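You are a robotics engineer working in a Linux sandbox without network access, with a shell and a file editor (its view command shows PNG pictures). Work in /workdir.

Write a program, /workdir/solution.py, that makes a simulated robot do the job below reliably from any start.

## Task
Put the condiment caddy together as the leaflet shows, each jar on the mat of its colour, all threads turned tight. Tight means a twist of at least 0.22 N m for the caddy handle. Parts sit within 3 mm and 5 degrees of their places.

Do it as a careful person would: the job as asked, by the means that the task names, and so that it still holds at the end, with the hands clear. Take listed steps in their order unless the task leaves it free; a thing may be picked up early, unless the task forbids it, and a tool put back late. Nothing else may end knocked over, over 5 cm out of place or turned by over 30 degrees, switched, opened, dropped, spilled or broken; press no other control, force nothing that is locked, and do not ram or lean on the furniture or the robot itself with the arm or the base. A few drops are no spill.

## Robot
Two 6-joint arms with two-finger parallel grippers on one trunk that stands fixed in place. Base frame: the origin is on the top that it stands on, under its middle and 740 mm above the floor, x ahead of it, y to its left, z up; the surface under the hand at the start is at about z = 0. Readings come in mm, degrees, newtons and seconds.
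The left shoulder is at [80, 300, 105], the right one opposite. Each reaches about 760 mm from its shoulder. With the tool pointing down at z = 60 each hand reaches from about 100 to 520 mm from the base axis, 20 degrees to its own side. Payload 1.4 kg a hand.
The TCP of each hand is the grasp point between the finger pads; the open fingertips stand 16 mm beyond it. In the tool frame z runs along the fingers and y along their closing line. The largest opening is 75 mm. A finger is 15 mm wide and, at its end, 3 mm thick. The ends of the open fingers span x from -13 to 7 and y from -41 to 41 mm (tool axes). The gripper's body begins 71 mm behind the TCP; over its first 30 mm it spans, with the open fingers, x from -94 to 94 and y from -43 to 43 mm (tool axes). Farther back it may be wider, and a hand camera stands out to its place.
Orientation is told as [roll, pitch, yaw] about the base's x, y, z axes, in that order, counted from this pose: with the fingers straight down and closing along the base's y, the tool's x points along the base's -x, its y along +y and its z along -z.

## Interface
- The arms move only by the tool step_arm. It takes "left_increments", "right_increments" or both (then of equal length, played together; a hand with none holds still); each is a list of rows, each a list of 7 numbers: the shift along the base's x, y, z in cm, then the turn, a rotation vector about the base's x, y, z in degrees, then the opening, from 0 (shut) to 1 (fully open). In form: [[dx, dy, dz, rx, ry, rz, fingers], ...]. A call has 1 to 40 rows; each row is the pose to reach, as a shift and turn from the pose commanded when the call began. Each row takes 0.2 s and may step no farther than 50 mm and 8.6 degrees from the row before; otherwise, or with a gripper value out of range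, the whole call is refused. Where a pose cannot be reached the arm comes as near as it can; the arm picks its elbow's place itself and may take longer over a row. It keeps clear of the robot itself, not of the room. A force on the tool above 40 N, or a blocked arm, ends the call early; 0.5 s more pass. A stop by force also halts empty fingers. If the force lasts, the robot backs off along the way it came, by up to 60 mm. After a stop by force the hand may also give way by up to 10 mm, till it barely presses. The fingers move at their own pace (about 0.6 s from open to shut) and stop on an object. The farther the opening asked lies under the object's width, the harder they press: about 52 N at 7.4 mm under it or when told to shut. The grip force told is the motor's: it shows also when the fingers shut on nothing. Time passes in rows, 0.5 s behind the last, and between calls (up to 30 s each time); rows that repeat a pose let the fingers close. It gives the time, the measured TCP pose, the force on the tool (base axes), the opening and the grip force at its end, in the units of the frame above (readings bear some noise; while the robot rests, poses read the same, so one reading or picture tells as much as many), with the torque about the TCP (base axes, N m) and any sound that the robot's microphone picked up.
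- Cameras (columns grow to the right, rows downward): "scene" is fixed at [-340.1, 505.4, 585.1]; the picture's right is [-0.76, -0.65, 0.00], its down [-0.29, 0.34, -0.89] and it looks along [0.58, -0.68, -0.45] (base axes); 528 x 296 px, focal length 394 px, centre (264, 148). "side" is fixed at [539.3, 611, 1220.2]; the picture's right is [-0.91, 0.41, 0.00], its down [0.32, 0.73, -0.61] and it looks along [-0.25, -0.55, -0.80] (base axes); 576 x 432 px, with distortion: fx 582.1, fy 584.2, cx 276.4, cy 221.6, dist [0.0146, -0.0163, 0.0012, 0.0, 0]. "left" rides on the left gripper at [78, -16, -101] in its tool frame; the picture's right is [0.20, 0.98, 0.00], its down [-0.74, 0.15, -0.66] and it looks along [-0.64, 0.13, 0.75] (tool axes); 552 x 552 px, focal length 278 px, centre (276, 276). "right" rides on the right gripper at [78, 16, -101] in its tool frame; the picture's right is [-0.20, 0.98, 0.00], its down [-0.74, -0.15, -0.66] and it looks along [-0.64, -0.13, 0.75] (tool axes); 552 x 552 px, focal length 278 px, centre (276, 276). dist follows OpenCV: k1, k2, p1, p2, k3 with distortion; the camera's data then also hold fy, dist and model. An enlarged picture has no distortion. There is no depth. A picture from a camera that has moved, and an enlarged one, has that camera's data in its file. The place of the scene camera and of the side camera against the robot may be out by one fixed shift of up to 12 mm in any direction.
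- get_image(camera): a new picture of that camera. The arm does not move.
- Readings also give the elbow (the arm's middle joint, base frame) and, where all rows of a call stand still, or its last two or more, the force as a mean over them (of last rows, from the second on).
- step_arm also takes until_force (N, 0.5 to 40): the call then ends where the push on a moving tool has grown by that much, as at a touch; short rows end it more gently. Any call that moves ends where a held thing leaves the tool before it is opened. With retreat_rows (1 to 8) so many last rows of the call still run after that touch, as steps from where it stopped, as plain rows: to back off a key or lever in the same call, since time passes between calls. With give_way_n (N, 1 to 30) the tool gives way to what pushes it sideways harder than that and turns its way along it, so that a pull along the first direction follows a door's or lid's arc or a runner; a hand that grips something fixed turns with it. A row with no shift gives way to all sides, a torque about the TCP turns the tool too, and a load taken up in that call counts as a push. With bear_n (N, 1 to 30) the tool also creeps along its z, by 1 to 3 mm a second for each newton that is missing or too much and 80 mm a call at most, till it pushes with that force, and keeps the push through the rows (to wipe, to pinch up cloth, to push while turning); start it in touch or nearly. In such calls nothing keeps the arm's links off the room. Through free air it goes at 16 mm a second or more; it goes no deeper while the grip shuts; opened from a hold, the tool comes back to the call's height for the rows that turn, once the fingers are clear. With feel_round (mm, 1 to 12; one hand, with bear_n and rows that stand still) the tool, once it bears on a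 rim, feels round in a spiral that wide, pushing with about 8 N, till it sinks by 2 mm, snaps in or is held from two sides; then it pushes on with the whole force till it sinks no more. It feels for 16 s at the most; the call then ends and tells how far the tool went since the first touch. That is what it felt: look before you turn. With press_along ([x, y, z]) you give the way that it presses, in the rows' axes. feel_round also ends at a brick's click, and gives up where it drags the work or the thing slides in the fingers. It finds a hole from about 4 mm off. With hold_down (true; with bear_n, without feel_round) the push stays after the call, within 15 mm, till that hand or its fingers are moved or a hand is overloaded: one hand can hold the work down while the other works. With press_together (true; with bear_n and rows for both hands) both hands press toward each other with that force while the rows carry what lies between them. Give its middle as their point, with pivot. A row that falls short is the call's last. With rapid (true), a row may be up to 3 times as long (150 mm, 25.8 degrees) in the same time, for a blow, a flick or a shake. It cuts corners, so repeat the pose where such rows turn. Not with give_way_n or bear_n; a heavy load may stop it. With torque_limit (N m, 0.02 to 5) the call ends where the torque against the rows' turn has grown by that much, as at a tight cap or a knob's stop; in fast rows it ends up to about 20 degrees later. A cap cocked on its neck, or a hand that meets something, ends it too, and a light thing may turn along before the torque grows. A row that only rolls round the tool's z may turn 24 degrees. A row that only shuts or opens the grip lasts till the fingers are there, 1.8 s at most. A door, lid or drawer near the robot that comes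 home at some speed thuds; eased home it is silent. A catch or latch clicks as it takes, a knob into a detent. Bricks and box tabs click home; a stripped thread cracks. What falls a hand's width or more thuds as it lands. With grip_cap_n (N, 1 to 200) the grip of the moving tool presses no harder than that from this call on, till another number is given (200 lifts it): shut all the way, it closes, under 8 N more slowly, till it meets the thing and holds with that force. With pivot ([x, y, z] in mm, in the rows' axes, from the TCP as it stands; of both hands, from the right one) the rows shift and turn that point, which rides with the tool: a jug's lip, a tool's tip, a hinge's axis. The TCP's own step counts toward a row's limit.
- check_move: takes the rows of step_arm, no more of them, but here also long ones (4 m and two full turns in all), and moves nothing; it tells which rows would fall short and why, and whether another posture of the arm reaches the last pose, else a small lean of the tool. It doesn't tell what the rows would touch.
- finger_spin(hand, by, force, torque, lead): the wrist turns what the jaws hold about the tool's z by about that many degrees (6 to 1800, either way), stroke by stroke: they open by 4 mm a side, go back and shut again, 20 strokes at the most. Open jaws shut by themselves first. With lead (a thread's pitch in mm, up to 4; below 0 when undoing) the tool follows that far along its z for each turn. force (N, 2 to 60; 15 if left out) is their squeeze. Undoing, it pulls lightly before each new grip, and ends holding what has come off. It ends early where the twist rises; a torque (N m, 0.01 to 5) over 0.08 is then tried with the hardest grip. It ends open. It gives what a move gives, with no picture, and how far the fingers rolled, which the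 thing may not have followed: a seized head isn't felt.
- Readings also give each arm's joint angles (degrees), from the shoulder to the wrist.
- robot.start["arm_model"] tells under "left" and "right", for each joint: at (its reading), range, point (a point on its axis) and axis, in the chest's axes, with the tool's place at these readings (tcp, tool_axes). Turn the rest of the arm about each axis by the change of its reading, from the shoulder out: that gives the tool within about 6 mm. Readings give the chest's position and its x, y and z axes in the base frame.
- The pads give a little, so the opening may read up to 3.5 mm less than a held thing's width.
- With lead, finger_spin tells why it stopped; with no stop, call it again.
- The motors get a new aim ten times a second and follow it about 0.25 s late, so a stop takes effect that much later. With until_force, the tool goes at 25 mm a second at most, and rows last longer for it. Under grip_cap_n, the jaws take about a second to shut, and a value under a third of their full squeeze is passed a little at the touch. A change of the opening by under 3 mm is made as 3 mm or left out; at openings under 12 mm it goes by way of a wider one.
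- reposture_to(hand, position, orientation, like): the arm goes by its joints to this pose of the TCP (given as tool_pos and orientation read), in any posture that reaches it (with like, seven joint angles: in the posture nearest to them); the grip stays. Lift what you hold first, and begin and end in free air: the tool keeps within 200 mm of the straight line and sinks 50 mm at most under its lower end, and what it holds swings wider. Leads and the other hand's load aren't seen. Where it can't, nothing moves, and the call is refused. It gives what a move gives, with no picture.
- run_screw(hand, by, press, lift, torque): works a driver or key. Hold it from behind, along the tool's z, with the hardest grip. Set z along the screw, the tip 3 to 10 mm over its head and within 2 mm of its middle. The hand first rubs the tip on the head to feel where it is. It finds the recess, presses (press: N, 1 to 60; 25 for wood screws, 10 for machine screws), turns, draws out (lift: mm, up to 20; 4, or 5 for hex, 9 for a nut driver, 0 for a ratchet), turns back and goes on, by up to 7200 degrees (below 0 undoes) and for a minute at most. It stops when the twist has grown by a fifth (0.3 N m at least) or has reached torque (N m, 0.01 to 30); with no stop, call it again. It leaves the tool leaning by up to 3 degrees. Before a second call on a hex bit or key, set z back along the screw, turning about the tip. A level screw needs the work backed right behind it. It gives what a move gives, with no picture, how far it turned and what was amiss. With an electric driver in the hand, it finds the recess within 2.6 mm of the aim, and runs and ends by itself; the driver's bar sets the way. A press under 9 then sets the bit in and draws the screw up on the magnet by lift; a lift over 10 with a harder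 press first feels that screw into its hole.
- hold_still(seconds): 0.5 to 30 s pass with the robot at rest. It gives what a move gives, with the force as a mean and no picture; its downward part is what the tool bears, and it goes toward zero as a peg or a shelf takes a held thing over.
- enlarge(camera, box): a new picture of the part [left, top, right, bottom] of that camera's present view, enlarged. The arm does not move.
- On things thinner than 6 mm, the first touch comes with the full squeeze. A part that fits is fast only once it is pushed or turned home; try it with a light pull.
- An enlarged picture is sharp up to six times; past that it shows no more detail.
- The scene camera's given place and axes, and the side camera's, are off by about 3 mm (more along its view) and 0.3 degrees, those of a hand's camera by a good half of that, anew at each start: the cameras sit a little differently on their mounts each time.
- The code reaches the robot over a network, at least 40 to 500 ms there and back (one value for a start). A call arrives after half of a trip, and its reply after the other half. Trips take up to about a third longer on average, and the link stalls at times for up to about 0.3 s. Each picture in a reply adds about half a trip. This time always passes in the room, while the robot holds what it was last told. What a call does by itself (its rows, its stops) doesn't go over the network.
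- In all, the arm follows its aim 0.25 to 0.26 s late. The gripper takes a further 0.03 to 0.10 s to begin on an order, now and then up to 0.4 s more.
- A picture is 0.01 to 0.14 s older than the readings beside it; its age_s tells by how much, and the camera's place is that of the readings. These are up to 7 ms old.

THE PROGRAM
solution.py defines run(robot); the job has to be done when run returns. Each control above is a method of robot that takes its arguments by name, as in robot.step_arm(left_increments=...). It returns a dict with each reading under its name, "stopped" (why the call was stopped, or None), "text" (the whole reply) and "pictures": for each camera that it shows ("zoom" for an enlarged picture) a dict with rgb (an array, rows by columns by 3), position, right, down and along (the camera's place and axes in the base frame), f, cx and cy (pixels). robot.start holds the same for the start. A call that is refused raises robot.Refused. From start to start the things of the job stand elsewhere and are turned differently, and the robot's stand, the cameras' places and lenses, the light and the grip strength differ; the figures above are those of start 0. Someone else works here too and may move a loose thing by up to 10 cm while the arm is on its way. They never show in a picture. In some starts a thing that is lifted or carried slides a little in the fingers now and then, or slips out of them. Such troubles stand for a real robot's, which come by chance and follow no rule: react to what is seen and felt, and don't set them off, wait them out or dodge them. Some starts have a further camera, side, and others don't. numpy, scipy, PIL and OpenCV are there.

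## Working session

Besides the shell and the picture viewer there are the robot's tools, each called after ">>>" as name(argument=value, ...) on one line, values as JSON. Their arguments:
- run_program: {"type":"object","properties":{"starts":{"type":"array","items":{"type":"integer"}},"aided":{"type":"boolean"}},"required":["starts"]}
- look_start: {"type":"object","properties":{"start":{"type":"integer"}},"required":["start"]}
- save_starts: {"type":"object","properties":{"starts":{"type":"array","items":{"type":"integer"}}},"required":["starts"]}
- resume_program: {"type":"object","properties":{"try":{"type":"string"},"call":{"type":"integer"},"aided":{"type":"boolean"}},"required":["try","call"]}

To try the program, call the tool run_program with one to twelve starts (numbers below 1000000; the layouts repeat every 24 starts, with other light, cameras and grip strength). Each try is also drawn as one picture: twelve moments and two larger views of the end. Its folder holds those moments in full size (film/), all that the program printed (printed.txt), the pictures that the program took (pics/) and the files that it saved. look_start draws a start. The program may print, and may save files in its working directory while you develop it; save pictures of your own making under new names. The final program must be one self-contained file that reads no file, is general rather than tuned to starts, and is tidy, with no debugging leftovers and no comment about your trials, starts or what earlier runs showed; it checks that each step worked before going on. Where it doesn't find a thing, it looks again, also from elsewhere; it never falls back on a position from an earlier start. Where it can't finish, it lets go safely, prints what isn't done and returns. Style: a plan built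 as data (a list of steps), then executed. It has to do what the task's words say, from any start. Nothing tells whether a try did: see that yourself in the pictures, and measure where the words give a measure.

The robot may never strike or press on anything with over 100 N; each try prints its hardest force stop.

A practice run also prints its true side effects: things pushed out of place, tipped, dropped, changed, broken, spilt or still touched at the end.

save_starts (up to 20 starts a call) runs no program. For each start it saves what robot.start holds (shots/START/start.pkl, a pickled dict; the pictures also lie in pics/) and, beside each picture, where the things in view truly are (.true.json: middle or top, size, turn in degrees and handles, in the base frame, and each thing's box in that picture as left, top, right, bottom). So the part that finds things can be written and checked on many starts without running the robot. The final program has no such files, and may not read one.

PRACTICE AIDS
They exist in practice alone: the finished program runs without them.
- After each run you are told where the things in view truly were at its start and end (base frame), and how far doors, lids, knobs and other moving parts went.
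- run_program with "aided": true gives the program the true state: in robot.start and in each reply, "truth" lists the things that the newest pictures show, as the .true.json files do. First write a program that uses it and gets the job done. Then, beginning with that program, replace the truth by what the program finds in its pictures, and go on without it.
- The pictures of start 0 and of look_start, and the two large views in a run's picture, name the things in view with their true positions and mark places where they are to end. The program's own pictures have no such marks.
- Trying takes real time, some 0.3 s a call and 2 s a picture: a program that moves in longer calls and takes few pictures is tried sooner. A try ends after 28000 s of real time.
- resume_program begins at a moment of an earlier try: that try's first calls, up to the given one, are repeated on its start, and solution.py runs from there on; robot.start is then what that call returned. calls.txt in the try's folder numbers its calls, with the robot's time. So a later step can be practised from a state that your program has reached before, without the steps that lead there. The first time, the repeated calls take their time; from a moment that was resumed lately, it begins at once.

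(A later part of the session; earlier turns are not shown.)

```bash
cd /workdir && cat src/a_geometry.py src/b_things.py
```

```text
"""Assemble the condiment caddy as its leaflet shows.

The hand cameras survey the table, both arms are calibrated on the caddy's base, and then PLAN is
carried out step by step.  Every part is located by fitting its edges in a picture: before it is
taken, while it is held and after it has been put down.  Units are mm, degrees and newtons.
"""
import contextlib
import functools
import itertools
import math
from dataclasses import dataclass, replace

import cv2
import numpy as np
from scipy import fft
from scipy.optimize import least_squares
from scipy.spatial import ConvexHull

# ---------------------------------------------------------------- poses (4 x 4 matrices)

X, Y, Z = np.eye(3)
FINGERS_DOWN = np.diag([-1.0, 1.0, -1.0, 1.0])


class Trouble(Exception):
    """An action did not work out."""


def shift(x, y=None, z=None):
    x, y, z = x if y is None else (x, y, z)
    return np.array([[1.0, 0, 0, x], [0, 1.0, 0, y], [0, 0, 1.0, z], [0, 0, 0, 1.0]])


def turn(axis, degrees=1.0):
    """A turn about an axis, by so many degrees times the axis' length."""
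    x, y, z = axis.tolist()
    length = math.hypot(x, y, z) or 1e-12
    x, y, z, angle = x / length, y / length, z / length, math.radians(degrees * length)
    c, s, v = math.cos(angle), math.sin(angle), 1 - math.cos(angle)
    return np.array([[c + x * x * v, x * y * v - z * s, x * z * v + y * s, 0.0],
                     [x * y * v + z * s, c + y * y * v, y * z * v - x * s, 0.0],
                     [x * z * v - y * s, y * z * v + x * s, c + z * z * v, 0.0], [0.0, 0.0, 0.0, 1.0]])


def nudge(six):
    """The pose that a shift and a rotation vector describe."""
    T = turn(six[3:])
    T[:3, 3] = six[:3]
    return T


def rotation_vector(R):
    axis = np.array([R[2, 1] - R[1, 2], R[0, 2] - R[2, 0], R[1, 0] - R[0, 1]]) / 2
    sine = np.linalg.norm(axis)
    return axis * math.degrees(math.atan2(sine, (R.trace() - 1) / 2)) / max(sine, 1e-12)


def as_six(T):
    return np.concatenate([T[:3, 3], rotation_vector(T[:3, :3])])


def inverse(T):
    return np.linalg.inv(T)


def carried(T, points):
    return np.asarray(points, float) @ T[:3, :3].T + T[:3, 3]


def step_between(A, B):
    """Shift and rotation vector, in the base's axes, that lead from pose A to pose B."""
    return np.concatenate([B[:3, 3] - A[:3, 3], rotation_vector(B[:3, :3] @ A[:3, :3].T)])


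def stepped(T, six):
    """The pose that a shift and a turn about its own origin, both in the base's axes, make of T."""
    result = turn(six[3:]) @ T
    result[:3, 3] = T[:3, 3] + six[:3]
    return result


def line(A, B, count):
    """Poses on the straight way from A (left out) to B."""
    six = step_between(A, B)
    return [stepped(A, six * k / count) for k in range(1, count + 1)]


def raised(T, height):
    return shift(0, 0, height) @ T


def swung(T, centre, degrees):
    """A pose turned about the upright axis through a point."""
    return shift(centre) @ turn(Z, degrees) @ shift(-centre) @ T


def standing(x, y, z=0.0, yaw=0.0):
    return shift(x, y, z) @ turn(Z, yaw)


def tool_pose(point, yaw, tilt):
    """Tool at a point, its camera looking toward yaw, its fingers tilted forward from straight down."""
    return shift(point) @ turn(Z, yaw) @ turn(Y, -tilt) @ FINGERS_DOWN


def heading(vector):
    return math.degrees(math.atan2(vector[1], vector[0]))


def lean(T):
    return math.degrees(math.acos(np.clip(T[2, 2], -1, 1)))


def wrapped(angle, period=360):
    return (angle + period / 2) % period - period / 2


def apart(A, B):
    """Level distance between two poses."""
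    return math.hypot(*(A[:2, 3] - B[:2, 3]))


def unit(vectors):
    return vectors / np.maximum(np.linalg.norm(vectors, axis=-1, keepdims=True), 1e-9)


# ---------------------------------------------------------------- the arms' build

SIDES = {"left": 1, "right": -1}
SHOULDER_OUT, UPPER_ARM, FOREARM, ELBOW_ZERO, WRIST = 20.0, 264.0, 252.2, 13.76, 73.94
WRIST_TO_TCP = np.array([44.0, 0.0, 166.4])
JOINT_LOW = np.array([-140.0, -70.0, 25.0, -88.0, -88.0, -118.0])
JOINT_HIGH = np.array([140.0, 110.0, 170.0, 88.0, 88.0, 118.0])
FULL_OPENING = 75.0
HOME = np.array([0.0, 25.0, 76.0, 80.0, 0.0, 0.0])


def arm_root(side):
    return np.array([60.0, 300.0 * side, 105.2])


def slack(q):
    """How far the joints are from the ends of their ranges."""
    return np.minimum(q - JOINT_LOW, JOINT_HIGH - q).min()


def forward(side, q):
    """Tool pose for the joints: swing, shoulder, elbow, wrist pitch, wrist yaw, roll."""
    upper, fore, wrist = np.radians([q[1], q[1] + q[2] - ELBOW_ZERO, q[1] + q[2] + q[3]])
    out = SHOULDER_OUT + UPPER_ARM * math.sin(upper) + FOREARM * math.sin(fore) + WRIST * math.sin(wrist)
    up = UPPER_ARM * math.cos(upper) + FOREARM * math.cos(fore) + WRIST * math.cos(wrist)
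    return (shift(arm_root(side)) @ turn(Z, q[0]) @ shift(out, 0, up) @ turn(Y, math.degrees(wrist))
            @ turn(X, q[4]) @ turn(Z, q[5]) @ shift(WRIST_TO_TCP))


def backward(side, T):
    """Joints for a tool pose, or None where the arm is too short."""
    centre = T[:3, 3] - T[:3, :3] @ WRIST_TO_TCP - arm_root(side)
    swing = heading(centre)
    R = turn(Z, -swing)[:3, :3] @ T[:3, :3]
    pitch = math.atan2(R[0, 2], R[2, 2])
    out = math.hypot(centre[0], centre[1]) - SHOULDER_OUT - WRIST * math.sin(pitch)
    up = centre[2] - WRIST * math.cos(pitch)
    cosine = (out ** 2 + up ** 2 - UPPER_ARM ** 2 - FOREARM ** 2) / (2 * UPPER_ARM * FOREARM)
    if abs(cosine) > 1:
        return None
    bend = math.acos(cosine)
    shoulder = math.atan2(out, up) - math.atan2(FOREARM * math.sin(bend), UPPER_ARM + FOREARM * cosine)
    q = np.degrees([0, shoulder, bend, pitch - shoulder - bend, -math.asin(R[1, 2]), math.atan2(R[1, 0], R[1, 1])])
    return wrapped(q + [swing, 0, ELBOW_ZERO, -ELBOW_ZERO, 0, 0])


# An arm's errors: joint zeros (6), sag per N m (3), shift (3) and tilt (2) of its foot, seat of its camera (6).
ERROR_MEAN = np.r_[0, 0.2, -0.15, 0, 0, 0, 0.04, 0.04, 0.2, 0, 0, -4, 0, -0.6, np.zeros(6)]
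ERROR_SPREAD = np.r_[0.5, 0.35, 0.3, 3, 2.5, 3, 0.01, 0.04, 0.07, 15, 10, 5, 0.2, 0.35, 1.2, 1.2, 1.2, 0.15, 0.15, 0.15]


def joint_errors(errors, q):
    """How far the joints truly are from their readings: by their zeros, and by the torque of the arm's weight."""
    wrist = 1.3 * math.sin(math.radians(q[1] + q[2] + q[3]))
    elbow = wrist + 4.8 * math.sin(math.radians(q[1] + q[2] - ELBOW_ZERO))
    shoulder = elbow + 8.1 * math.sin(math.radians(q[1]))
    return errors[:6] + [0, errors[6] * shoulder, errors[7] * elbow, errors[8] * wrist, 0, 0]


def foot_error(side, errors):
    return shift(arm_root(side)) @ nudge(np.r_[errors[9:14], 0]) @ shift(-arm_root(side))


def true_tool(side, errors, q):
    return foot_error(side, errors) @ forward(side, q + joint_errors(errors, q))


# ---------------------------------------------------------------- what the things look like

TABLE, STONE, WOOD, BRASS = (152, 126, 82), (107, 109, 102), (138, 102, 72), (155, 122, 56)
GOLD, DARK, WHITE, STEEL, GLASS = (190, 166, 98), (42, 33, 24), (220, 218, 207), (130, 127, 120), (120, 112, 100)
WALNUT = (98, 64, 42)
MATS = {"green": ((-44, 44), (104, 174, 72)), "brown": ((44, 44), (155, 103, 62)),
        "red": ((-44, -44), (196, 68, 54)), "white": ((44, -44), WHITE)}
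CONTENTS = {"green": (144, 164, 84), "brown": (128, 84, 58), "red": (165, 64, 51), "white": (220, 217, 200)}
SIDE_SOCKETS = [(82, 0), (0, 82), (0, -82), (-82, 0)]
CORNER_SOCKETS = [(82, 82), (82, -82), (-82, 82), (-82, -82)]
RACK_HOLES = [shift(-90 + 42 * k, y, 8) for y in (24, -24) for k in range(4)]
BASE_TOP, ROD_TOP, PLATE_SEAT, PLATE_TOP, RACK_TOP = 22.0, 83.0, 48.0, 7.0, 28.0


class Solid:
    """A convex piece of a thing.  Without a colour it is an obstacle that pictures do not show."""

    def __init__(self, corners, colour=None, bores=()):
        self.corners, self.colour, self.bores = np.array(corners, float), colour, bores
        self.planes = np.unique(ConvexHull(self.corners).equations.round(5), axis=0)
        self.middle = (self.corners.min(0) + self.corners.max(0)) / 2
        self.half = self.corners.max(0) - self.middle
        self.flat = self.half[2] < 0.5
        self.radius = np.linalg.norm(self.corners - self.middle, axis=1).max()

    def distance(self, points):
        return (points @ self.planes[:, :3].T + self.planes[:, 3]).max(-1)

    def hit(self, eye, rays):
        """How far each ray from the eye goes before it meets the piece."""
        depth = np.full(len(rays), np.inf)
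        offset = self.middle - eye
        near = np.flatnonzero(offset @ offset - (rays @ offset) ** 2 < self.radius ** 2)
        rays = rays[near]
        speed = rays @ self.planes[:, :3].T + 1e-12
        reach = -(self.planes[:, :3] @ eye + self.planes[:, 3]) / speed
        enter = np.where(speed < 0, reach, 0).max(1)
        leave = np.where(speed > 0, reach, 1e5).min(1)
        met = enter < leave
        for x, y, radius in self.bores:
            ends = eye[:2] + rays[:, :2] * np.array([enter, leave])[..., None]
            met &= np.linalg.norm(ends - (x, y), axis=-1).max(0) > radius
        depth[near[met]] = enter[met]
        return depth


def circle(radius, z, at=(0, 0), count=32):
    angles = np.arange(count) * 2 * math.pi / count
    return np.c_[at[0] + radius * np.cos(angles), at[1] + radius * np.sin(angles), np.full(count, z)]


def lathe(colour, *profile, at=(0, 0)):
    """A round piece, given by (radius, height) pairs."""
    return Solid(np.concatenate([circle(radius, z, at) for radius, z in profile]), colour)


def spot(colour, radius, z, at):
    return lathe(colour, (radius, z - 0.1), (radius, z), at=at)


def block(colour, xs, ys, zs, bores=()):
    return Solid(list(itertools.product(xs, ys, zs)), colour, bores)


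def capsule(start, end, radius):
    ball = radius * 1.1 * unit(np.array([p for p in itertools.product((-1, 0, 1), repeat=3) if any(p)]))
    return Solid(np.r_[ball + start, ball + end])


ROUND = 15


def turned(span, step, rest=np.eye(4)):
    return [turn(Z, yaw) @ rest for yaw in range(0, span, step)]


def fallen(middle, height, angle=90.0):
    """The pose of a thing that has toppled by an angle, with a point of its axis at a height over the origin."""
    return shift(0, 0, height) @ turn(Y, angle) @ shift(0, 0, -middle)


@dataclass(eq=False)
class Kind:
    """A sort of thing."""
    name: str
    solids: list
    rests: dict         # the poses in which it can rest on the table, by the height at which they show best
    grip: float = 0.0   # how far down on it the fingertips reach
    width: float = 0.0  # how wide it is there
    spin: int = ROUND   # a turn by this angle about its axis changes nothing
    faces: tuple = (0,)  # the yaws from which it sits well in the fingers
    faint: float = 0.3  # a close picture that fits no better than this does not show it
    waists: tuple = ()  # where along its axis it can be gripped when it lies, and its width there; the best first
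    on_side: list = None  # its pieces when it lies, if it looks different then


UPRIGHT = [np.eye(4)]
BASE = Kind("base", [
    block(STONE, (-100, 100), (-100, 100), (0, BASE_TOP)),
    *[spot(colour, 29.1, BASE_TOP + 0.3, at) for at, colour in MATS.values()],
    *[spot(GOLD, 9.6, BASE_TOP + 0.2, at) for at in SIDE_SOCKETS + CORNER_SOCKETS],
    *[spot(DARK, 6.45, BASE_TOP + 0.3, at) for at in SIDE_SOCKETS + CORNER_SOCKETS],
    lathe(BRASS, (4, BASE_TOP), (4, ROD_TOP))], {BASE_TOP: turned(360, 10)}, spin=360, faint=0.5)
PLATE = Kind("ring plate", [
    block(WOOD, (-94.3, 94.3), (-94.3, 94.3), (0, PLATE_TOP),
          [(*at, 27.45) for at, _ in MATS.values()] + [(*at, 6.5) for at in SIDE_SOCKETS + CORNER_SOCKETS]),
    lathe(GOLD, (11.5, PLATE_TOP), (11.5, 23)), spot(DARK, 5, 23.1, (0, 0))],
    {PLATE_TOP: turned(90, 6)}, 9, 23, 90, (0, 22.5, 45, 67.5), 0.4)
RACK = Kind("rack", [
    block(WOOD, (-112, 112), (-42, 42), (0, RACK_TOP)), spot(DARK, 13, RACK_TOP + 0.1, (88, 0)),
    *[spot(DARK, 7, RACK_TOP + 0.1, hole[:2, 3]) for hole in RACK_HOLES]], {RACK_TOP: turned(360, 6)}, spin=360)
LEAFLET = Kind("leaflet", [Solid([(x, y, z) for y in (-210, 210) for x, z in ((-100, 0), (0, 280), (100, 0))], WHITE)],
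               {0: turned(78, 6, turn(Z, -36))}, spin=180)
PILLAR = Kind("pillar", [
    lathe(BRASS, (3.5, 0), (5, 2.5), (5, 9)), lathe(BRASS, (9, 9), (9, 35)), lathe(BRASS, (5, 35), (5, 41.5), (3.5, 44))],
    {20: UPRIGHT, 10: turned(180, 15, fallen(22, 9))}, 15, 18, faint=0.58, waists=((27, 18), (32, 18)))
LID = Kind("lid", [
    lathe(None, (18, 0), (26.5, 6.5), (26.5, 8.7)), lathe(WHITE, (26.5, 8.7), (8, 14)),
    lathe(WOOD, (6, 14), (8, 17), (8, 28), (6, 30))],
    {12: UPRIGHT, 19: turned(360, 30, fallen(8.7, 19, 134))}, 16, 16, faint=0.45, waists=((7.5, 53),))
JARS = {name: Kind(name + " jar", [lathe(GLASS, (26.2, 0.7), (26.2, 22)), lathe(colour, (23.3, 22), (23.3, 54)),
                                   lathe(None, (26, 0), (26, 70))],
                   {50: UPRIGHT, 30: turned(360, 15, fallen(35, 26))}, 43, 52, waists=((55, 52), (35, 52), (15, 52)),
                   on_side=[lathe(colour, (23.3, 4), (23.3, 54)), lathe(None, (26, 0), (26, 70))])
        for name, colour in CONTENTS.items()}
HANDLE = Kind("handle", [
    lathe(BRASS, (11.5, 0), (11.5, 18), (6, 26)), lathe(BRASS, (6, 26), (6, 88)),
    lathe(WOOD, (14, 88), (17, 91), (17, 111), (14, 114))],
    {14: turned(360, 10, fallen(57, 14.9, 86.6)), 110: UPRIGHT}, 88, 34, waists=((100, 34), (57, 12), (10, 23)))
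SPOON = Kind("spoon", [
    lathe(WALNUT, (3.5, 0), (5, 2), (5, 83), (3.5, 85)),
    Solid([(10.8 * x, y, 105 + 15.5 * z) for size, y in ((1, -1), (0.85, 2), (0.5, 4.5)) for x, z, _ in circle(size, 0, count=20)],
          STEEL)], {5: turned(360, 10, fallen(60, 5) @ turn(Z, 90))}, 88, 22, 360, (90, 270),
    waists=((100, 22), (70, 10), (40, 10), (12, 10)))
TRUNK = Kind("trunk", [lathe(None, (52, 0), (50, 110)), capsule((0, 0, 100), (-100, 0, 700), 30),
                       *[block(None, (24, 100), (y - 102, y + 102), (0, 12)) for y in (-300, 300)]], {})
FOOT = Kind("arm's foot", [lathe(None, (48, -105), (48, 35))], {})


@dataclass(eq=False)
class Thing:
    kind: Kind
    pose: np.ndarray

    def pieces(self):
        solids = self.kind.on_side if self.kind.on_side and not self.upright() else self.kind.solids
        return [(self.pose, solid) for solid in solids]

    def corners(self):
        return carried(self.pose, np.concatenate([solid.corners for solid in self.kind.solids]))

    def middle(self):
        return (self.corners().min(0) + self.corners().max(0)) / 2

    def underside(self):
        return self.corners()[:, 2].min()

    def upright(self):
        return lean(self.pose) < 45


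FEET = {side: Thing(FOOT, shift(arm_root(side))) for side in SIDES.values()}
BODY = [Thing(TRUNK, np.eye(4)), *FEET.values()]


@functools.lru_cache(None)
def hand_solids(width, side):
    """Fingers, palm, wrist and camera, in the tool's frame."""
    section = [(16, -5, 7, 3), (-9, -25, 7, 10), (-35, -45, 8, 17), (-54, -95, 7, 23)]
    fingers = [Solid([(x, sign * (width / 2 + y), z) for z, back, front, thick in pair
                      for x in (back, front) for y in (0, thick)])
               for sign in (-1, 1) for pair in zip(section, section[1:])]
    return (*fingers, block(None, (-92, 0), (-44, 44), (-86, -58)), lathe(None, (30, -170), (30, -86), at=(-44, 0)),
            block(None, (64, 100), (-16 * side - 16, -16 * side + 16), (-130, -98)))
```

```bash
cd /workdir && cat src/c_vision.py
```

```text
# ---------------------------------------------------------------- pictures

def tone(rgb):
    """Brightness (played down) and two colour ratios, which shadows leave alone."""
    red, green, blue = np.moveaxis(np.log(np.asarray(rgb, np.float32) + 5), -1, 0)
    return np.stack([0.25 * green, 1.5 * (red - green), green - blue], -1)


def evened(tones):
    """Take the light's strength and cast out of a picture, going by the bare table in it."""
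    small = cv2.resize(tones, None, fx=0.125, fy=0.125, interpolation=cv2.INTER_AREA) - tone(TABLE)
    weights = np.exp(-np.square(small[..., 1:] / 0.1).sum(-1, keepdims=True))
    sums = np.dstack([small * weights, weights])
    sums = cv2.GaussianBlur(sums, (0, 0), 3) + 0.03 * sums.mean((0, 1))
    return tones - cv2.resize(sums[..., :3] / (sums[..., 3:] + 1e-4), tones.shape[1::-1])


def sample(image, pixels):
    """An image's values at a table of (column, row) places."""
    return cv2.remap(image, (pixels - 0.5).astype(np.float32), None, cv2.INTER_LINEAR, borderMode=cv2.BORDER_REPLICATE)


def trace(pieces, eye, rays):
    """For each ray the number of the first piece that it meets (-1: none), and how far off that is."""
    first, depth = np.full(len(rays), -1), np.full(len(rays), np.inf)
    for number, (pose, solid) in enumerate(pieces):
        met = solid.hit((eye - pose[:3, 3]) @ pose[:3, :3], rays @ pose[:3, :3])
        first[met < depth] = number
        depth = np.minimum(depth, met)
    return first, depth


@dataclass
class Outline:
    """Points on a thing's edges (in its frame), their outward directions in a picture and the change of tone there."""
    points: np.ndarray
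    normals: np.ndarray
    contrast: np.ndarray
    share: float


class View:
    """A hand camera's picture, with the posture that it was taken in."""

    def __init__(self, arm, picture):
        self.arm, self.q = arm, arm.q
        axes, _, mirror = np.linalg.svd(np.array([picture["right"], picture["down"], picture["along"]], float).T)
        given = shift(picture["position"])
        given[:3, :3] = axes @ mirror
        self.mount = inverse(arm.reading) @ given
        self.focal, self.centre = picture["f"], np.array([picture["cx"], picture["cy"]])
        self.rgb = cv2.GaussianBlur(np.ascontiguousarray(picture["rgb"], np.uint8), (0, 0), 0.6)
        self.tone = evened(tone(cv2.GaussianBlur(self.rgb.astype(np.float32), (0, 0), 0.7)))
        self.clear = np.zeros(self.rgb.shape[:2], np.uint8)
        self.clear[4:-4, 4:-4] = 1
        self.camera = self.mount
        for solid in hand_solids(round(arm.width), arm.side)[:-1]:
            hull = cv2.convexHull(self.pixels(solid.corners).astype(np.int32))
            cv2.fillConvexPoly(self.clear, hull, 0)
            cv2.polylines(self.clear, [hull], True, 0, 7)
        self.camera = self.camera_with(arm.errors)

    def camera_with(self, errors):
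        return true_tool(self.arm.side, errors, self.q) @ self.mount @ nudge(errors[14:])

    def local(self, points):
        return (points - self.camera[:3, 3]) @ self.camera[:3, :3]

    def pixels(self, points):
        local = self.local(points)
        return self.centre + self.focal * local[..., :2] / np.maximum(local[..., 2:], 20)

    def rays(self, pixels):
        return unit(np.c_[(pixels - self.centre) / self.focal, np.ones(len(pixels))]) @ self.camera[:3, :3].T

    def shows(self, points):
        return (sample(self.clear, self.pixels(points)[None])[0] > 0) & (self.local(points)[:, 2] > 20)

    def outline(self, thing, others=(), spacing=3.0):
        """The edges of a thing that this picture should show."""
        pieces = [piece for each in (thing, *others) for piece in each.pieces() if piece[1].colour]
        points, normals, owners = [], [], []
        for number, solid in enumerate(solid for _, solid in thing.pieces() if solid.colour):
            flat = self.pixels(carried(thing.pose, solid.corners)).astype(np.float32)
            loops = [(solid.corners[cv2.convexHull(flat, returnPoints=False)[:, 0]], 1)]
            loops += [(circle(radius, z, at), -1) for *at, radius in solid.bores for z in solid.corners[[0, -1], 2]]
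            for loop, outward in loops:
                loop = np.r_[loop, loop[:1]]
                flat = self.pixels(carried(thing.pose, loop))
                runs = np.diff(flat, axis=0)
                way = np.r_[0, np.cumsum(np.linalg.norm(runs, axis=1) + 1e-6)]
                count = int(np.clip(way[-1] / spacing, 8, 100))
                marks = (np.arange(count) + 0.5) * way[-1] / count
                outward *= np.sign(cv2.contourArea(flat.astype(np.float32), True))
                points.append(np.array([np.interp(marks, way, column) for column in loop.T]).T)
                normals.append(unit(runs[np.searchsorted(way, marks) - 1])[:, ::-1] * (outward, -outward))
                owners += [number] * count
        points, normals = np.concatenate(points), np.concatenate(normals)
        places = carried(thing.pose, points)
        pixels, eye = self.pixels(places), self.camera[:3, 3]
        inner, _ = trace(pieces, eye, self.rays(pixels - 0.7 * normals))
        outer, depth = trace(pieces, eye, self.rays(pixels + 1.5 * normals))
        tones = tone([solid.colour for _, solid in pieces] + [TABLE])
        contrast = tones[inner] - tones[outer]
        kept = ((inner == owners) & (depth > np.linalg.norm(places - eye, axis=1) - 5)
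                & (np.linalg.norm(contrast, axis=1) > 0.12))
        shown = kept & self.shows(places)
        return Outline(points[shown], normals[shown], contrast[shown], shown.sum() / max(kept.sum(), 1))

    def response(self, outline, pixels, reach=1.5):
        """How well the change of tone at these places (..., point, 2) agrees with an outline's, from 0 to 1."""
        change = sample(self.tone, pixels - reach * outline.normals) - sample(self.tone, pixels + reach * outline.normals)
        along = (change * unit(outline.contrast)).sum(-1)
        return along / (np.abs(along) + 0.35 * np.linalg.norm(outline.contrast, axis=1))

    def edges(self, outline, pose, reach):
        """The edge nearest each point of an outline: where it is, and how clearly it shows."""
        pixels = self.pixels(carried(pose, outline.points))
        offsets = np.arange(-reach, reach + 0.1, 0.5)
        response = self.response(outline, pixels + offsets[:, None, None] * outline.normals)
        best = np.argmax(response * (1 - 0.25 * (offsets[:, None] / reach) ** 2), axis=0)
        pixels = pixels + offsets[best, None] * outline.normals
        offsets = np.arange(-2, 2.1, 0.5)
        profile = sample(self.rgb, pixels + offsets[:, None, None] * outline.normals).astype(float)
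        slope = np.maximum((np.diff(profile, axis=0) * unit(profile[-1] - profile[0])).sum(-1), 1e-3) ** 2
        pixels = pixels + ((offsets[1:] - 0.25) @ slope / slope.sum(0))[:, None] * outline.normals
        return pixels, np.clip((response.max(0) - 0.2) / 0.3, 0, 1)


# ---------------------------------------------------------------- fitting a thing to pictures

ON_TABLE = np.array([20, 20, 1.0, 0.3, 0.3, 10])
ASKEW = np.array([20, 20, 8, 12, 12, 10])
ANYHOW = np.array([40, 40, 40, 6, 6, 10])
EDGE_ERROR, SWELL = 1.5, 0.7
FREEDOMS = ("x", "y", "z", "roll", "pitch", "yaw")


@dataclass
class Fit:
    pose: np.ndarray
    quality: float
    information: np.ndarray


def fit(views, thing, others=(), spread=ON_TABLE, reaches=(5, 3, 2), frame=None):
    """Move a thing's model onto its edges.  It may differ by about `spread` from its pose, in the axes of `frame`.

    All edges together may lie about SWELL pixels outside the outline without that moving the model.
    """
    frame = shift(thing.pose[:3, 3]) if frame is None else frame
    pose = thing.pose
    prior = np.diag(1.0 / np.square(spread))
    if thing.kind.spin == ROUND:
        axis = pose[:3, 2] @ frame[:3, :3]
        prior[3:, 3:] += 100 * np.outer(axis, axis)
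    swell = 0.0
    for reach in reaches:
        found = []
        for view in views:
            outline = view.outline(Thing(thing.kind, pose), others)
            if len(outline.points) >= 8:
                found.append((view, outline, *view.edges(outline, pose, reach)))
        if not found:
            return Fit(thing.pose, 0.0, prior)
        clearness = np.concatenate([each[3] for each in found])
        for scale in np.array([1, 0.7, 0.5, 0.4]) * reach:
            misses, slopes = map(np.concatenate, zip(*(edge_misses(*each[:3], pose, frame) for each in found)))
            weights = clearness / (1 + ((misses - swell) / scale) ** 2) ** 2 / EDGE_ERROR ** 2
            shares = weights / (weights.sum() + SWELL ** -2)
            weighted = (slopes - shares @ slopes) * weights[:, None]
            information = weighted.T @ slopes + prior
            moved = as_six(inverse(frame) @ pose @ inverse(thing.pose) @ frame)
            step = np.linalg.solve(information, misses @ weighted - prior @ moved)
            swell = np.clip(shares @ (misses - slopes @ step), -SWELL, SWELL)
            pose = frame @ nudge(moved + step) @ inverse(frame) @ thing.pose
    return Fit(pose, float(np.mean(clearness * (np.abs(misses - swell) < 1.3))), information)


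def edge_misses(view, outline, edges, pose, frame):
    """How far (px) the edges lie outside the outline, and how the outline follows a shift and turn in a frame."""
    places = carried(pose, outline.points)
    local = view.local(places)
    outward = np.c_[outline.normals, -(outline.normals * local[:, :2]).sum(1) / local[:, 2]]
    outward = view.focal * outward / local[:, 2:] @ view.camera[:3, :3].T @ frame[:3, :3]
    levers = carried(inverse(frame), places)
    return (((edges - view.pixels(places)) * outline.normals).sum(1),
            np.c_[outward, np.radians(np.cross(levers, outward))])


def scan(views, thing, others, frame, spans, reach=1.5):
    """How well a thing's outline agrees with pictures at best, and at which pose, among shifts and turns in a frame.

    `spans` gives the values to try for some of x, y, z, roll, pitch and yaw.
    """
    moves = np.array(list(itertools.product(*(spans.get(name, [0]) for name in FREEDOMS))), float)
    poses = frame @ np.array([nudge(move) for move in moves]) @ inverse(frame) @ thing.pose
    agreement = -3e-3 * np.linalg.norm(moves, axis=1)
    for view in views:
        outline = view.outline(thing, others, 4.0)
        if len(outline.points):
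            places = outline.points @ poses[:, :3, :3].transpose(0, 2, 1) + poses[:, None, :3, 3]
            agreement += view.response(outline, view.pixels(places), reach).mean(1) / len(views)
    return agreement.max(), poses[agreement.argmax()]


def refit(view, thing, others, spread, frame, scans):
    """Fit a thing where it is thought to be, or farther off if one of some scans clearly shows it better there."""
    best = fit([view], thing, others, spread, (3, 2), frame)
    for spans in scans:
        if best.quality < 0.85:
            _, guess = scan([view], Thing(thing.kind, best.pose), others, frame, spans)
            far = fit([view], Thing(thing.kind, guess), others, spread, (3, 2), frame)
            best = far if far.quality > best.quality + 0.12 else best
    return best


# ---------------------------------------------------------------- searching the table

TABLE_AREA = np.array([[-20.0, -860.0], [700.0, 860.0]])


def plan_view(views, level, cell, known):
    """The tones that the pictures show on a level plane over the table; NaN where none of them does."""
    xs, ys = (np.arange(low, high, cell) for low, high in TABLE_AREA.T)
    places = np.stack(np.meshgrid(xs, ys, [level], indexing="ij"), -1)[:, :, 0]
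    layers = []
    for view in views:
        pixels = view.pixels(places)
        steep = unit(view.camera[:3, 3] - places)[..., 2] > 0.55
        shown = (sample(view.clear, pixels) > 0) & steep & (view.local(places)[..., 2] > 20)
        layers.append(np.where(shown[..., None], sample(view.tone, pixels), np.nan))
    layers = np.sort(layers, axis=0)
    count = np.isfinite(layers).sum(0, keepdims=True)
    plan = (np.take_along_axis(layers, (count - 1) // 2, 0) + np.take_along_axis(layers, count // 2, 0))[0] / 2
    for pose, solid in (piece for thing in known for piece in thing.pieces()):
        corners = (carried(pose, solid.corners)[:, :2] - TABLE_AREA[0]) / cell
        cv2.fillConvexPoly(plan, cv2.convexHull(corners[:, ::-1].round().astype(np.int32)), tone(TABLE).tolist())
    return plan


@functools.lru_cache(None)
def stencils(kind, level, cell):
    """For each resting pose of a kind: where its colours, and the table around it, lie as seen from above."""
    size = max(np.linalg.norm(carried(kind.rests[level][0], solid.corners)[:, :2], axis=1).max() for solid in kind.solids)
    ticks = np.arange(-(size // cell) - 5, size // cell + 6) * cell
    rays = unit(np.array([(x, y, -2e4) for x in ticks for y in ticks]))
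    result = []
    for rest in kind.rests[level]:
        pieces = [piece for piece in Thing(kind, rest).pieces() if piece[1].colour]
        first = trace(pieces, 2e4 * Z, rays)[0].reshape(len(ticks), -1)
        masks = {TABLE: cv2.dilate(np.float32(first >= 0), np.ones((9, 9))) * (first < 0)}
        for number, (_, solid) in enumerate(pieces):
            masks[solid.colour] = masks.get(solid.colour, 0) + np.float32(first == number)
        masks = {colour: mask / math.sqrt(mask.sum()) for colour, mask in masks.items() if mask.sum() >= 6}
        total = sum(mask.sum() for mask in masks.values())
        result.append({colour: mask / total for colour, mask in masks.items()})
    return result


def sightings(views, kind, level, known, count, floor=0.0):
    """The likeliest poses of a kind of thing on a floor, as seen from above, each with its likeness."""
    cell = 6.0 if kind in (BASE, LEAFLET) else 3.0
    plan = plan_view(views, floor + level, cell, known)
    margin = len(stencils(kind, level, cell)[0][TABLE]) // 2
    size = [fft.next_fast_len(length + margin, True) for length in plan.shape[:2]]
    likeness = {}
    for colour in set().union(*stencils(kind, level, cell)) - {TABLE}:
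        misfit = np.square(plan - tone(colour)).sum(-1) / max(np.square(tone(colour) - tone(TABLE)).sum(), 0.06)
        likeness[colour] = np.clip(1 - misfit, 0, 1)
    likeness[TABLE] = 0.6 * (1 - np.max(list(likeness.values()), axis=0))
    spectra = {colour: fft.rfft2(np.nan_to_num(each, nan=0.2), size) for colour, each in likeness.items()}
    scores = np.array([fft.irfft2(sum(spectra[colour] * fft.rfft2(mask[::-1, ::-1], size) for colour, mask in masks.items()),
                                  size)[margin:, margin:] for masks in stencils(kind, level, cell)])
    best, found = scores.max(0), []
    spacing = max(24, 0.5 * margin * cell)
    for _ in range(count):
        row, column = np.unravel_index(best.argmax(), best.shape)
        x, y = TABLE_AREA[0] + cell * np.array([row, column])
        found.append((best[row, column], shift(x, y, floor) @ kind.rests[level][scores[:, row, column].argmax()]))
        cv2.circle(best, (int(column), int(row)), int(spacing / cell), 0, -1)
    return found
```

```bash
cd /workdir && cat src/d_arm.py src/e_survey.py
```

```text
# ---------------------------------------------------------------- one arm with its camera

FRICTION_LAG = np.array([0.2, 0.2, 0.26, 0.26, 0.14, 0.14])
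GENTLE, BEARING = 12.0, 5.0
SHORT, STICKING = 3.5, 8.0
EMPTY = 2.5


class Arm:
    """Poses that go in and out are true ones; joints are as the motors read them."""

    def __init__(self, robot, name):
        self.robot, self.name, self.side = robot, name, SIDES[name]
        self.errors = ERROR_MEAN.copy()
        self.drag = np.zeros(6)
        self.load = None
        self.hold = np.eye(4)
        self.failures = []
        self.read(robot.start)
        self.opening = self.width

    def read(self, reply):
        roll, pitch, yaw = reply[self.name + "_orientation"]
        self.reading = (shift(reply[self.name + "_tool_pos"]) @ turn(Z, yaw) @ turn(Y, pitch) @ turn(X, roll)
                        @ FINGERS_DOWN)
        q = backward(self.side, self.reading)
        self.q = self.q if q is None else q
        self.width = reply[self.name + "_grip_width"]
        self.force = np.array(reply[self.name + "_contact_force"])
        self.torque = np.array(reply[self.name + "_wrist_torque"])
        if self.load:
            self.load.pose = self.tool @ self.hold

    def tool_at(self, q):
        return true_tool(self.side, self.errors, q)

    @property
    def tool(self):
        return self.tool_at(self.q)

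    def solve(self, T, margin=1.0):
        """Joints that bring the tool to a pose, or None if they are not within their ranges."""
        q = backward(self.side, inverse(foot_error(self.side, self.errors)) @ T)
        if q is None:
            return None
        q = q - joint_errors(self.errors, q)
        return q if slack(q) > margin else None

    def solve_leaning(self, T, most=30, margin=2.0):
        """Like solve, but the fingers may lean away from the arm's foot, which lets the hand go higher."""
        away = heading(T[:3, 3] - T[:3, :3] @ WRIST_TO_TCP - arm_root(self.side))
        leaning = np.r_[0, 0, 0, -turn(Z, away)[:3, 1]]
        for extra in range(0, most + 1, 2):
            q = self.solve(stepped(T, extra * leaning), margin)
            if q is not None:
                return q
        return None

    def play(self, joints, openings=None, **options):
        """Run through postures, one a row.  Returns whether a stop that was asked for has ended that early."""
        openings = [self.opening] * len(joints) if openings is None else openings
        origin, drag, aims = self.reading, self.drag, []
        for before, q in zip([self.q, *joints], joints):
            drag = np.clip(drag + 0.7 * (q - before), -FRICTION_LAG, FRICTION_LAG)
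            aims.append(q + drag - self.drag)
        self.drag = drag
        for first in range(0, len(joints), 40):
            poses = [forward(self.side, q) for q in aims[first:first + 40]]
            rows = [[*(step_between(origin, T) * [0.1, 0.1, 0.1, 1, 1, 1]).tolist(), float(opening) / FULL_OPENING]
                    for T, opening in zip(poses, openings[first:])]
            try:
                reply = self.robot.step_arm(**{self.name + "_increments": rows}, **options)
            except self.robot.Refused as refusal:
                raise Trouble(f"the {self.name} arm refused a move: {refusal}")
            self.read(reply)
            self.opening = rows[-1][6] * FULL_OPENING
            if reply["stopped"] and options:
                return True
            if reply["stopped"]:
                raise Trouble(f"the {self.name} arm was stopped: {reply['stopped']}")
            origin = poses[-1]
        return False

    def sweep(self, postures, pace=40.0, **options):
        """Go through postures, easing in and out, at up to pace mm a row."""
        way = np.array([self.q, *postures])
        fine = np.concatenate([way[:1]] + [np.linspace(a, b, 9)[1:] for a, b in zip(way, way[1:])])
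        poses = [forward(self.side, q) for q in fine]
        steps = np.array([step_between(A, B) for A, B in zip(poses, poses[1:])])
        rows = np.maximum(np.linalg.norm(steps[:, :3], axis=1) / pace, np.linalg.norm(steps[:, 3:], axis=1) / 7.5)
        rows = np.r_[0, np.cumsum(rows + 1e-6)]
        k = np.arange(1, math.ceil(rows[-1]) + 3)
        marks = np.cumsum(np.minimum(np.minimum(k, k[::-1]), 3))
        marks = marks * rows[-1] / marks[-1]
        return self.play(np.array([np.interp(marks, rows, joint) for joint in fine.T]).T, **options)

    def through(self, poses):
        """The postures for some poses, leaning a little where there is no other way."""
        postures = [self.solve_leaning(T, 8, 0.3) for T in poses]
        if any(q is None for q in postures):
            raise Trouble(f"the {self.name} arm cannot reach a pose on its way")
        return postures

    def slide(self, goal, pace=12.0, **options):
        return self.sweep(self.through(line(self.tool, goal, 4)), pace, **options)

    def held_down(self):
        """Try the thing in the hand with a light pull."""
        height = self.tool[2, 3]
        self.slide(raised(self.tool, 12), 4)
        return self.tool[2, 3] < height + 3

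    def glide(self, poses):
        """Go through those of some poses that can be reached, leaning where need be."""
        postures = [q for q in map(self.solve_leaning, poses) if q is not None]
        if postures:
            self.sweep(postures, 15)

    def rise(self, height):
        self.glide([raised(self.tool, part) for part in np.linspace(0, height, 5)[1:]])

    def lower(self, goal, press=0.0):
        """Go down to a pose, and aim `press` below it.  Returns how far short of the pose the tool stays."""
        for _ in range(2):
            touched = self.slide(raised(goal, -press), 5, until_force=GENTLE)
            short = self.tool[2, 3] - goal[2, 3]
            if touched or self.force[2] > BEARING or not SHORT < short < STICKING:
                break
        return short

    def settle(self, goal, within=0.7):
        """Correct what the joints' friction leaves over."""
        for _ in range(4):
            if np.linalg.norm(step_between(self.tool, goal)[:3] * [1, 1, 0.4]) < within:
                return
            self.play(self.through([goal]) * 2)

    def grip(self, opening):
        self.play([self.q] * 2, [min(opening, FULL_OPENING)] * 2)
        self.drag = self.drag / 2

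    def look(self):
        return View(self, self.robot.get_image(camera=self.name)["pictures"][self.name])


# ---------------------------------------------------------------- calibration

def base_in(view, guess=None):
    """The base as a single picture shows it, or None.  Without a guess the whole picture is searched."""
    if guess is None:
        likeness, guess = sightings([view], BASE, BASE_TOP, [], 1)[0]
        if likeness < 0.42:
            return None
    frame = guess @ shift(0, 0, BASE_TOP)
    result = fit([view], Thing(BASE, guess), spread=ANYHOW, reaches=(12, 8, 5, 3, 2), frame=frame)
    shown = view.outline(Thing(BASE, result.pose)).share
    return result if result.quality > 0.6 and shown > 0.35 else None


def calibrate(arms, records):
    """Choose the arms' errors so that all pictures put the base in one place, and return that place.

    A record is a view, the base's top as its camera sees it, and the weights of that measurement.
    """
    count = len(ERROR_MEAN)

    def errors_of(arm, values):
        return ERROR_MEAN + ERROR_SPREAD * values[count * arms.index(arm):][:count]

    def misses(values):
        top = inverse(standing(*values[-3:-1], BASE_TOP, values[-1]))
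        seen = [weights @ as_six(top @ view.camera_with(errors_of(view.arm, values)) @ relative)
                for view, relative, weights in records]
        at_home = [step_between(forward(arm.side, HOME), true_tool(arm.side, errors_of(arm, values), HOME))[:3] / 4
                   for arm in arms]
        return np.r_[values[:-3], np.ravel(at_home), np.ravel([six / (1 + six @ six / 30) ** 0.25 for six in seen])]

    first = records[0][0].camera @ records[0][1]
    start = np.r_[np.ravel([(arm.errors - ERROR_MEAN) / ERROR_SPREAD for arm in arms]), first[:2, 3], heading(first[:, 0])]
    values = least_squares(misses, start, method="lm", ftol=1e-5).x
    for arm in arms:
        arm.errors = errors_of(arm, values)
    return standing(*values[-3:-1], 0, values[-1])


def base_record(view, result):
    scatter = np.linalg.inv(result.information) / 9 + np.diag([0.4, 0.4, 0.4, 0.1, 0.1, 0.1]) ** 2
    return (view, inverse(view.camera) @ result.pose @ shift(0, 0, BASE_TOP),
            np.linalg.inv(np.linalg.cholesky(scatter)))


# ---------------------------------------------------------------- finding the parts

def best_views(views, thing, others, count):
    """The pictures that show a thing best."""
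    corners = thing.corners()[::3]
    worth = [view.shows(corners).mean() ** 2 / np.linalg.norm(view.local(corners.mean(0))) for view in views]
    ranked = [views[k] for k in np.argsort(worth)[::-1][:count + 2] if worth[k] > 0]
    return [view for view in ranked if len(view.outline(thing, others).points) >= 12][:count]


def in_hole(thing):
    return thing.kind is SPOON and thing.upright()


def leeway(thing):
    """By about how much a thing at rest may differ from the pose that it is thought to have."""
    return np.array([1, 1, 0.3, 1.5, 1.5, 0.3]) if in_hole(thing) else ON_TABLE


def overlapping(thing, others):
    """Whether a thing would be where another one is; sockets and holes do not count."""
    def inside(a, b):
        points = np.concatenate([(solid.corners * 0.8 + solid.middle * 0.2)[::3] for solid in a.kind.solids]
                                + [[solid.middle for solid in a.kind.solids]])
        points = carried(inverse(b.pose) @ a.pose, points)
        return any(solid.distance(points).min() < -0.5 for solid in b.kind.solids)

    def lodged(a):
        return in_hole(a) or a.upright() and a.pose[2, 3] > 10

    return any(inside(thing, other) or inside(other, thing) for other in others
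               if other.kind is thing.kind or not (lodged(thing) or lodged(other)))


def realigned(views, thing, others):
    """The best pose near a lying thing's, whichever way it points."""
    middle, spans = thing.middle(), dict.fromkeys("xy", range(-24, 25, 3))
    return max((scan(views, Thing(thing.kind, swung(thing.pose, middle, angle)), others, shift(middle), spans, 3.5)
                for angle in range(0, 360, 12)), key=lambda pair: pair[0])[1]


def mouth_first(views, jar):
    """A lying jar's contents look the same from both ends; its mouth is where the empty glass glints."""
    def glint(pose):
        glass = carried(pose, np.concatenate([circle(25, z, count=48) for z in range(60, 72, 2)]))
        marks = []
        for view in views:
            free = view.shows(glass) & (trace(jar.pieces()[:1], view.camera[:3, 3], unit(glass - view.camera[:3, 3]))[0] < 0)
            marks += list(np.abs(sample(cv2.Laplacian(view.tone[..., 0], cv2.CV_32F), view.pixels(glass)[None]))[0, free])
        return np.mean(marks or [0])

    return max(jar.pose, jar.pose @ shift(0, 0, 58) @ turn(X, 180), key=glint)


def candidates(views, kind, known, guesses, askew=False):
    """Where the pictures may show a kind of thing, best first, each place with a mark from 0 to about 1."""
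    found = []
    for likeness, pose in guesses:
        thing = Thing(kind, pose)
        chosen = best_views(views, thing, known, 4) if likeness > 0.3 and not overlapping(thing, known) else []
        if not chosen:
            continue
        if askew and not thing.upright():
            thing.pose = realigned(chosen, thing, known)
        best = fit(chosen, thing, known, leeway(thing), (40, 20, 10, 5, 3) if kind is LEAFLET else (6, 4, 3, 2))
        if askew and len(chosen) > 1:
            free = fit(chosen, thing, known, ASKEW, (10, 7, 5, 3, 2))
            best = free if free.quality > max(best.quality + 0.15, kind.faint) else best
        thing.pose = best.pose
        if kind.on_side and not thing.upright():
            thing.pose = mouth_first(chosen, thing)
        marks = [fit([view], thing, known, np.minimum(leeway(thing), 2), (3, 2)).quality for view in chosen]
        found.append((likeness * sum(marks) / (len(marks) + 0.3) / 0.6, thing))
    return sorted(found, key=lambda pair: -pair[0])
```

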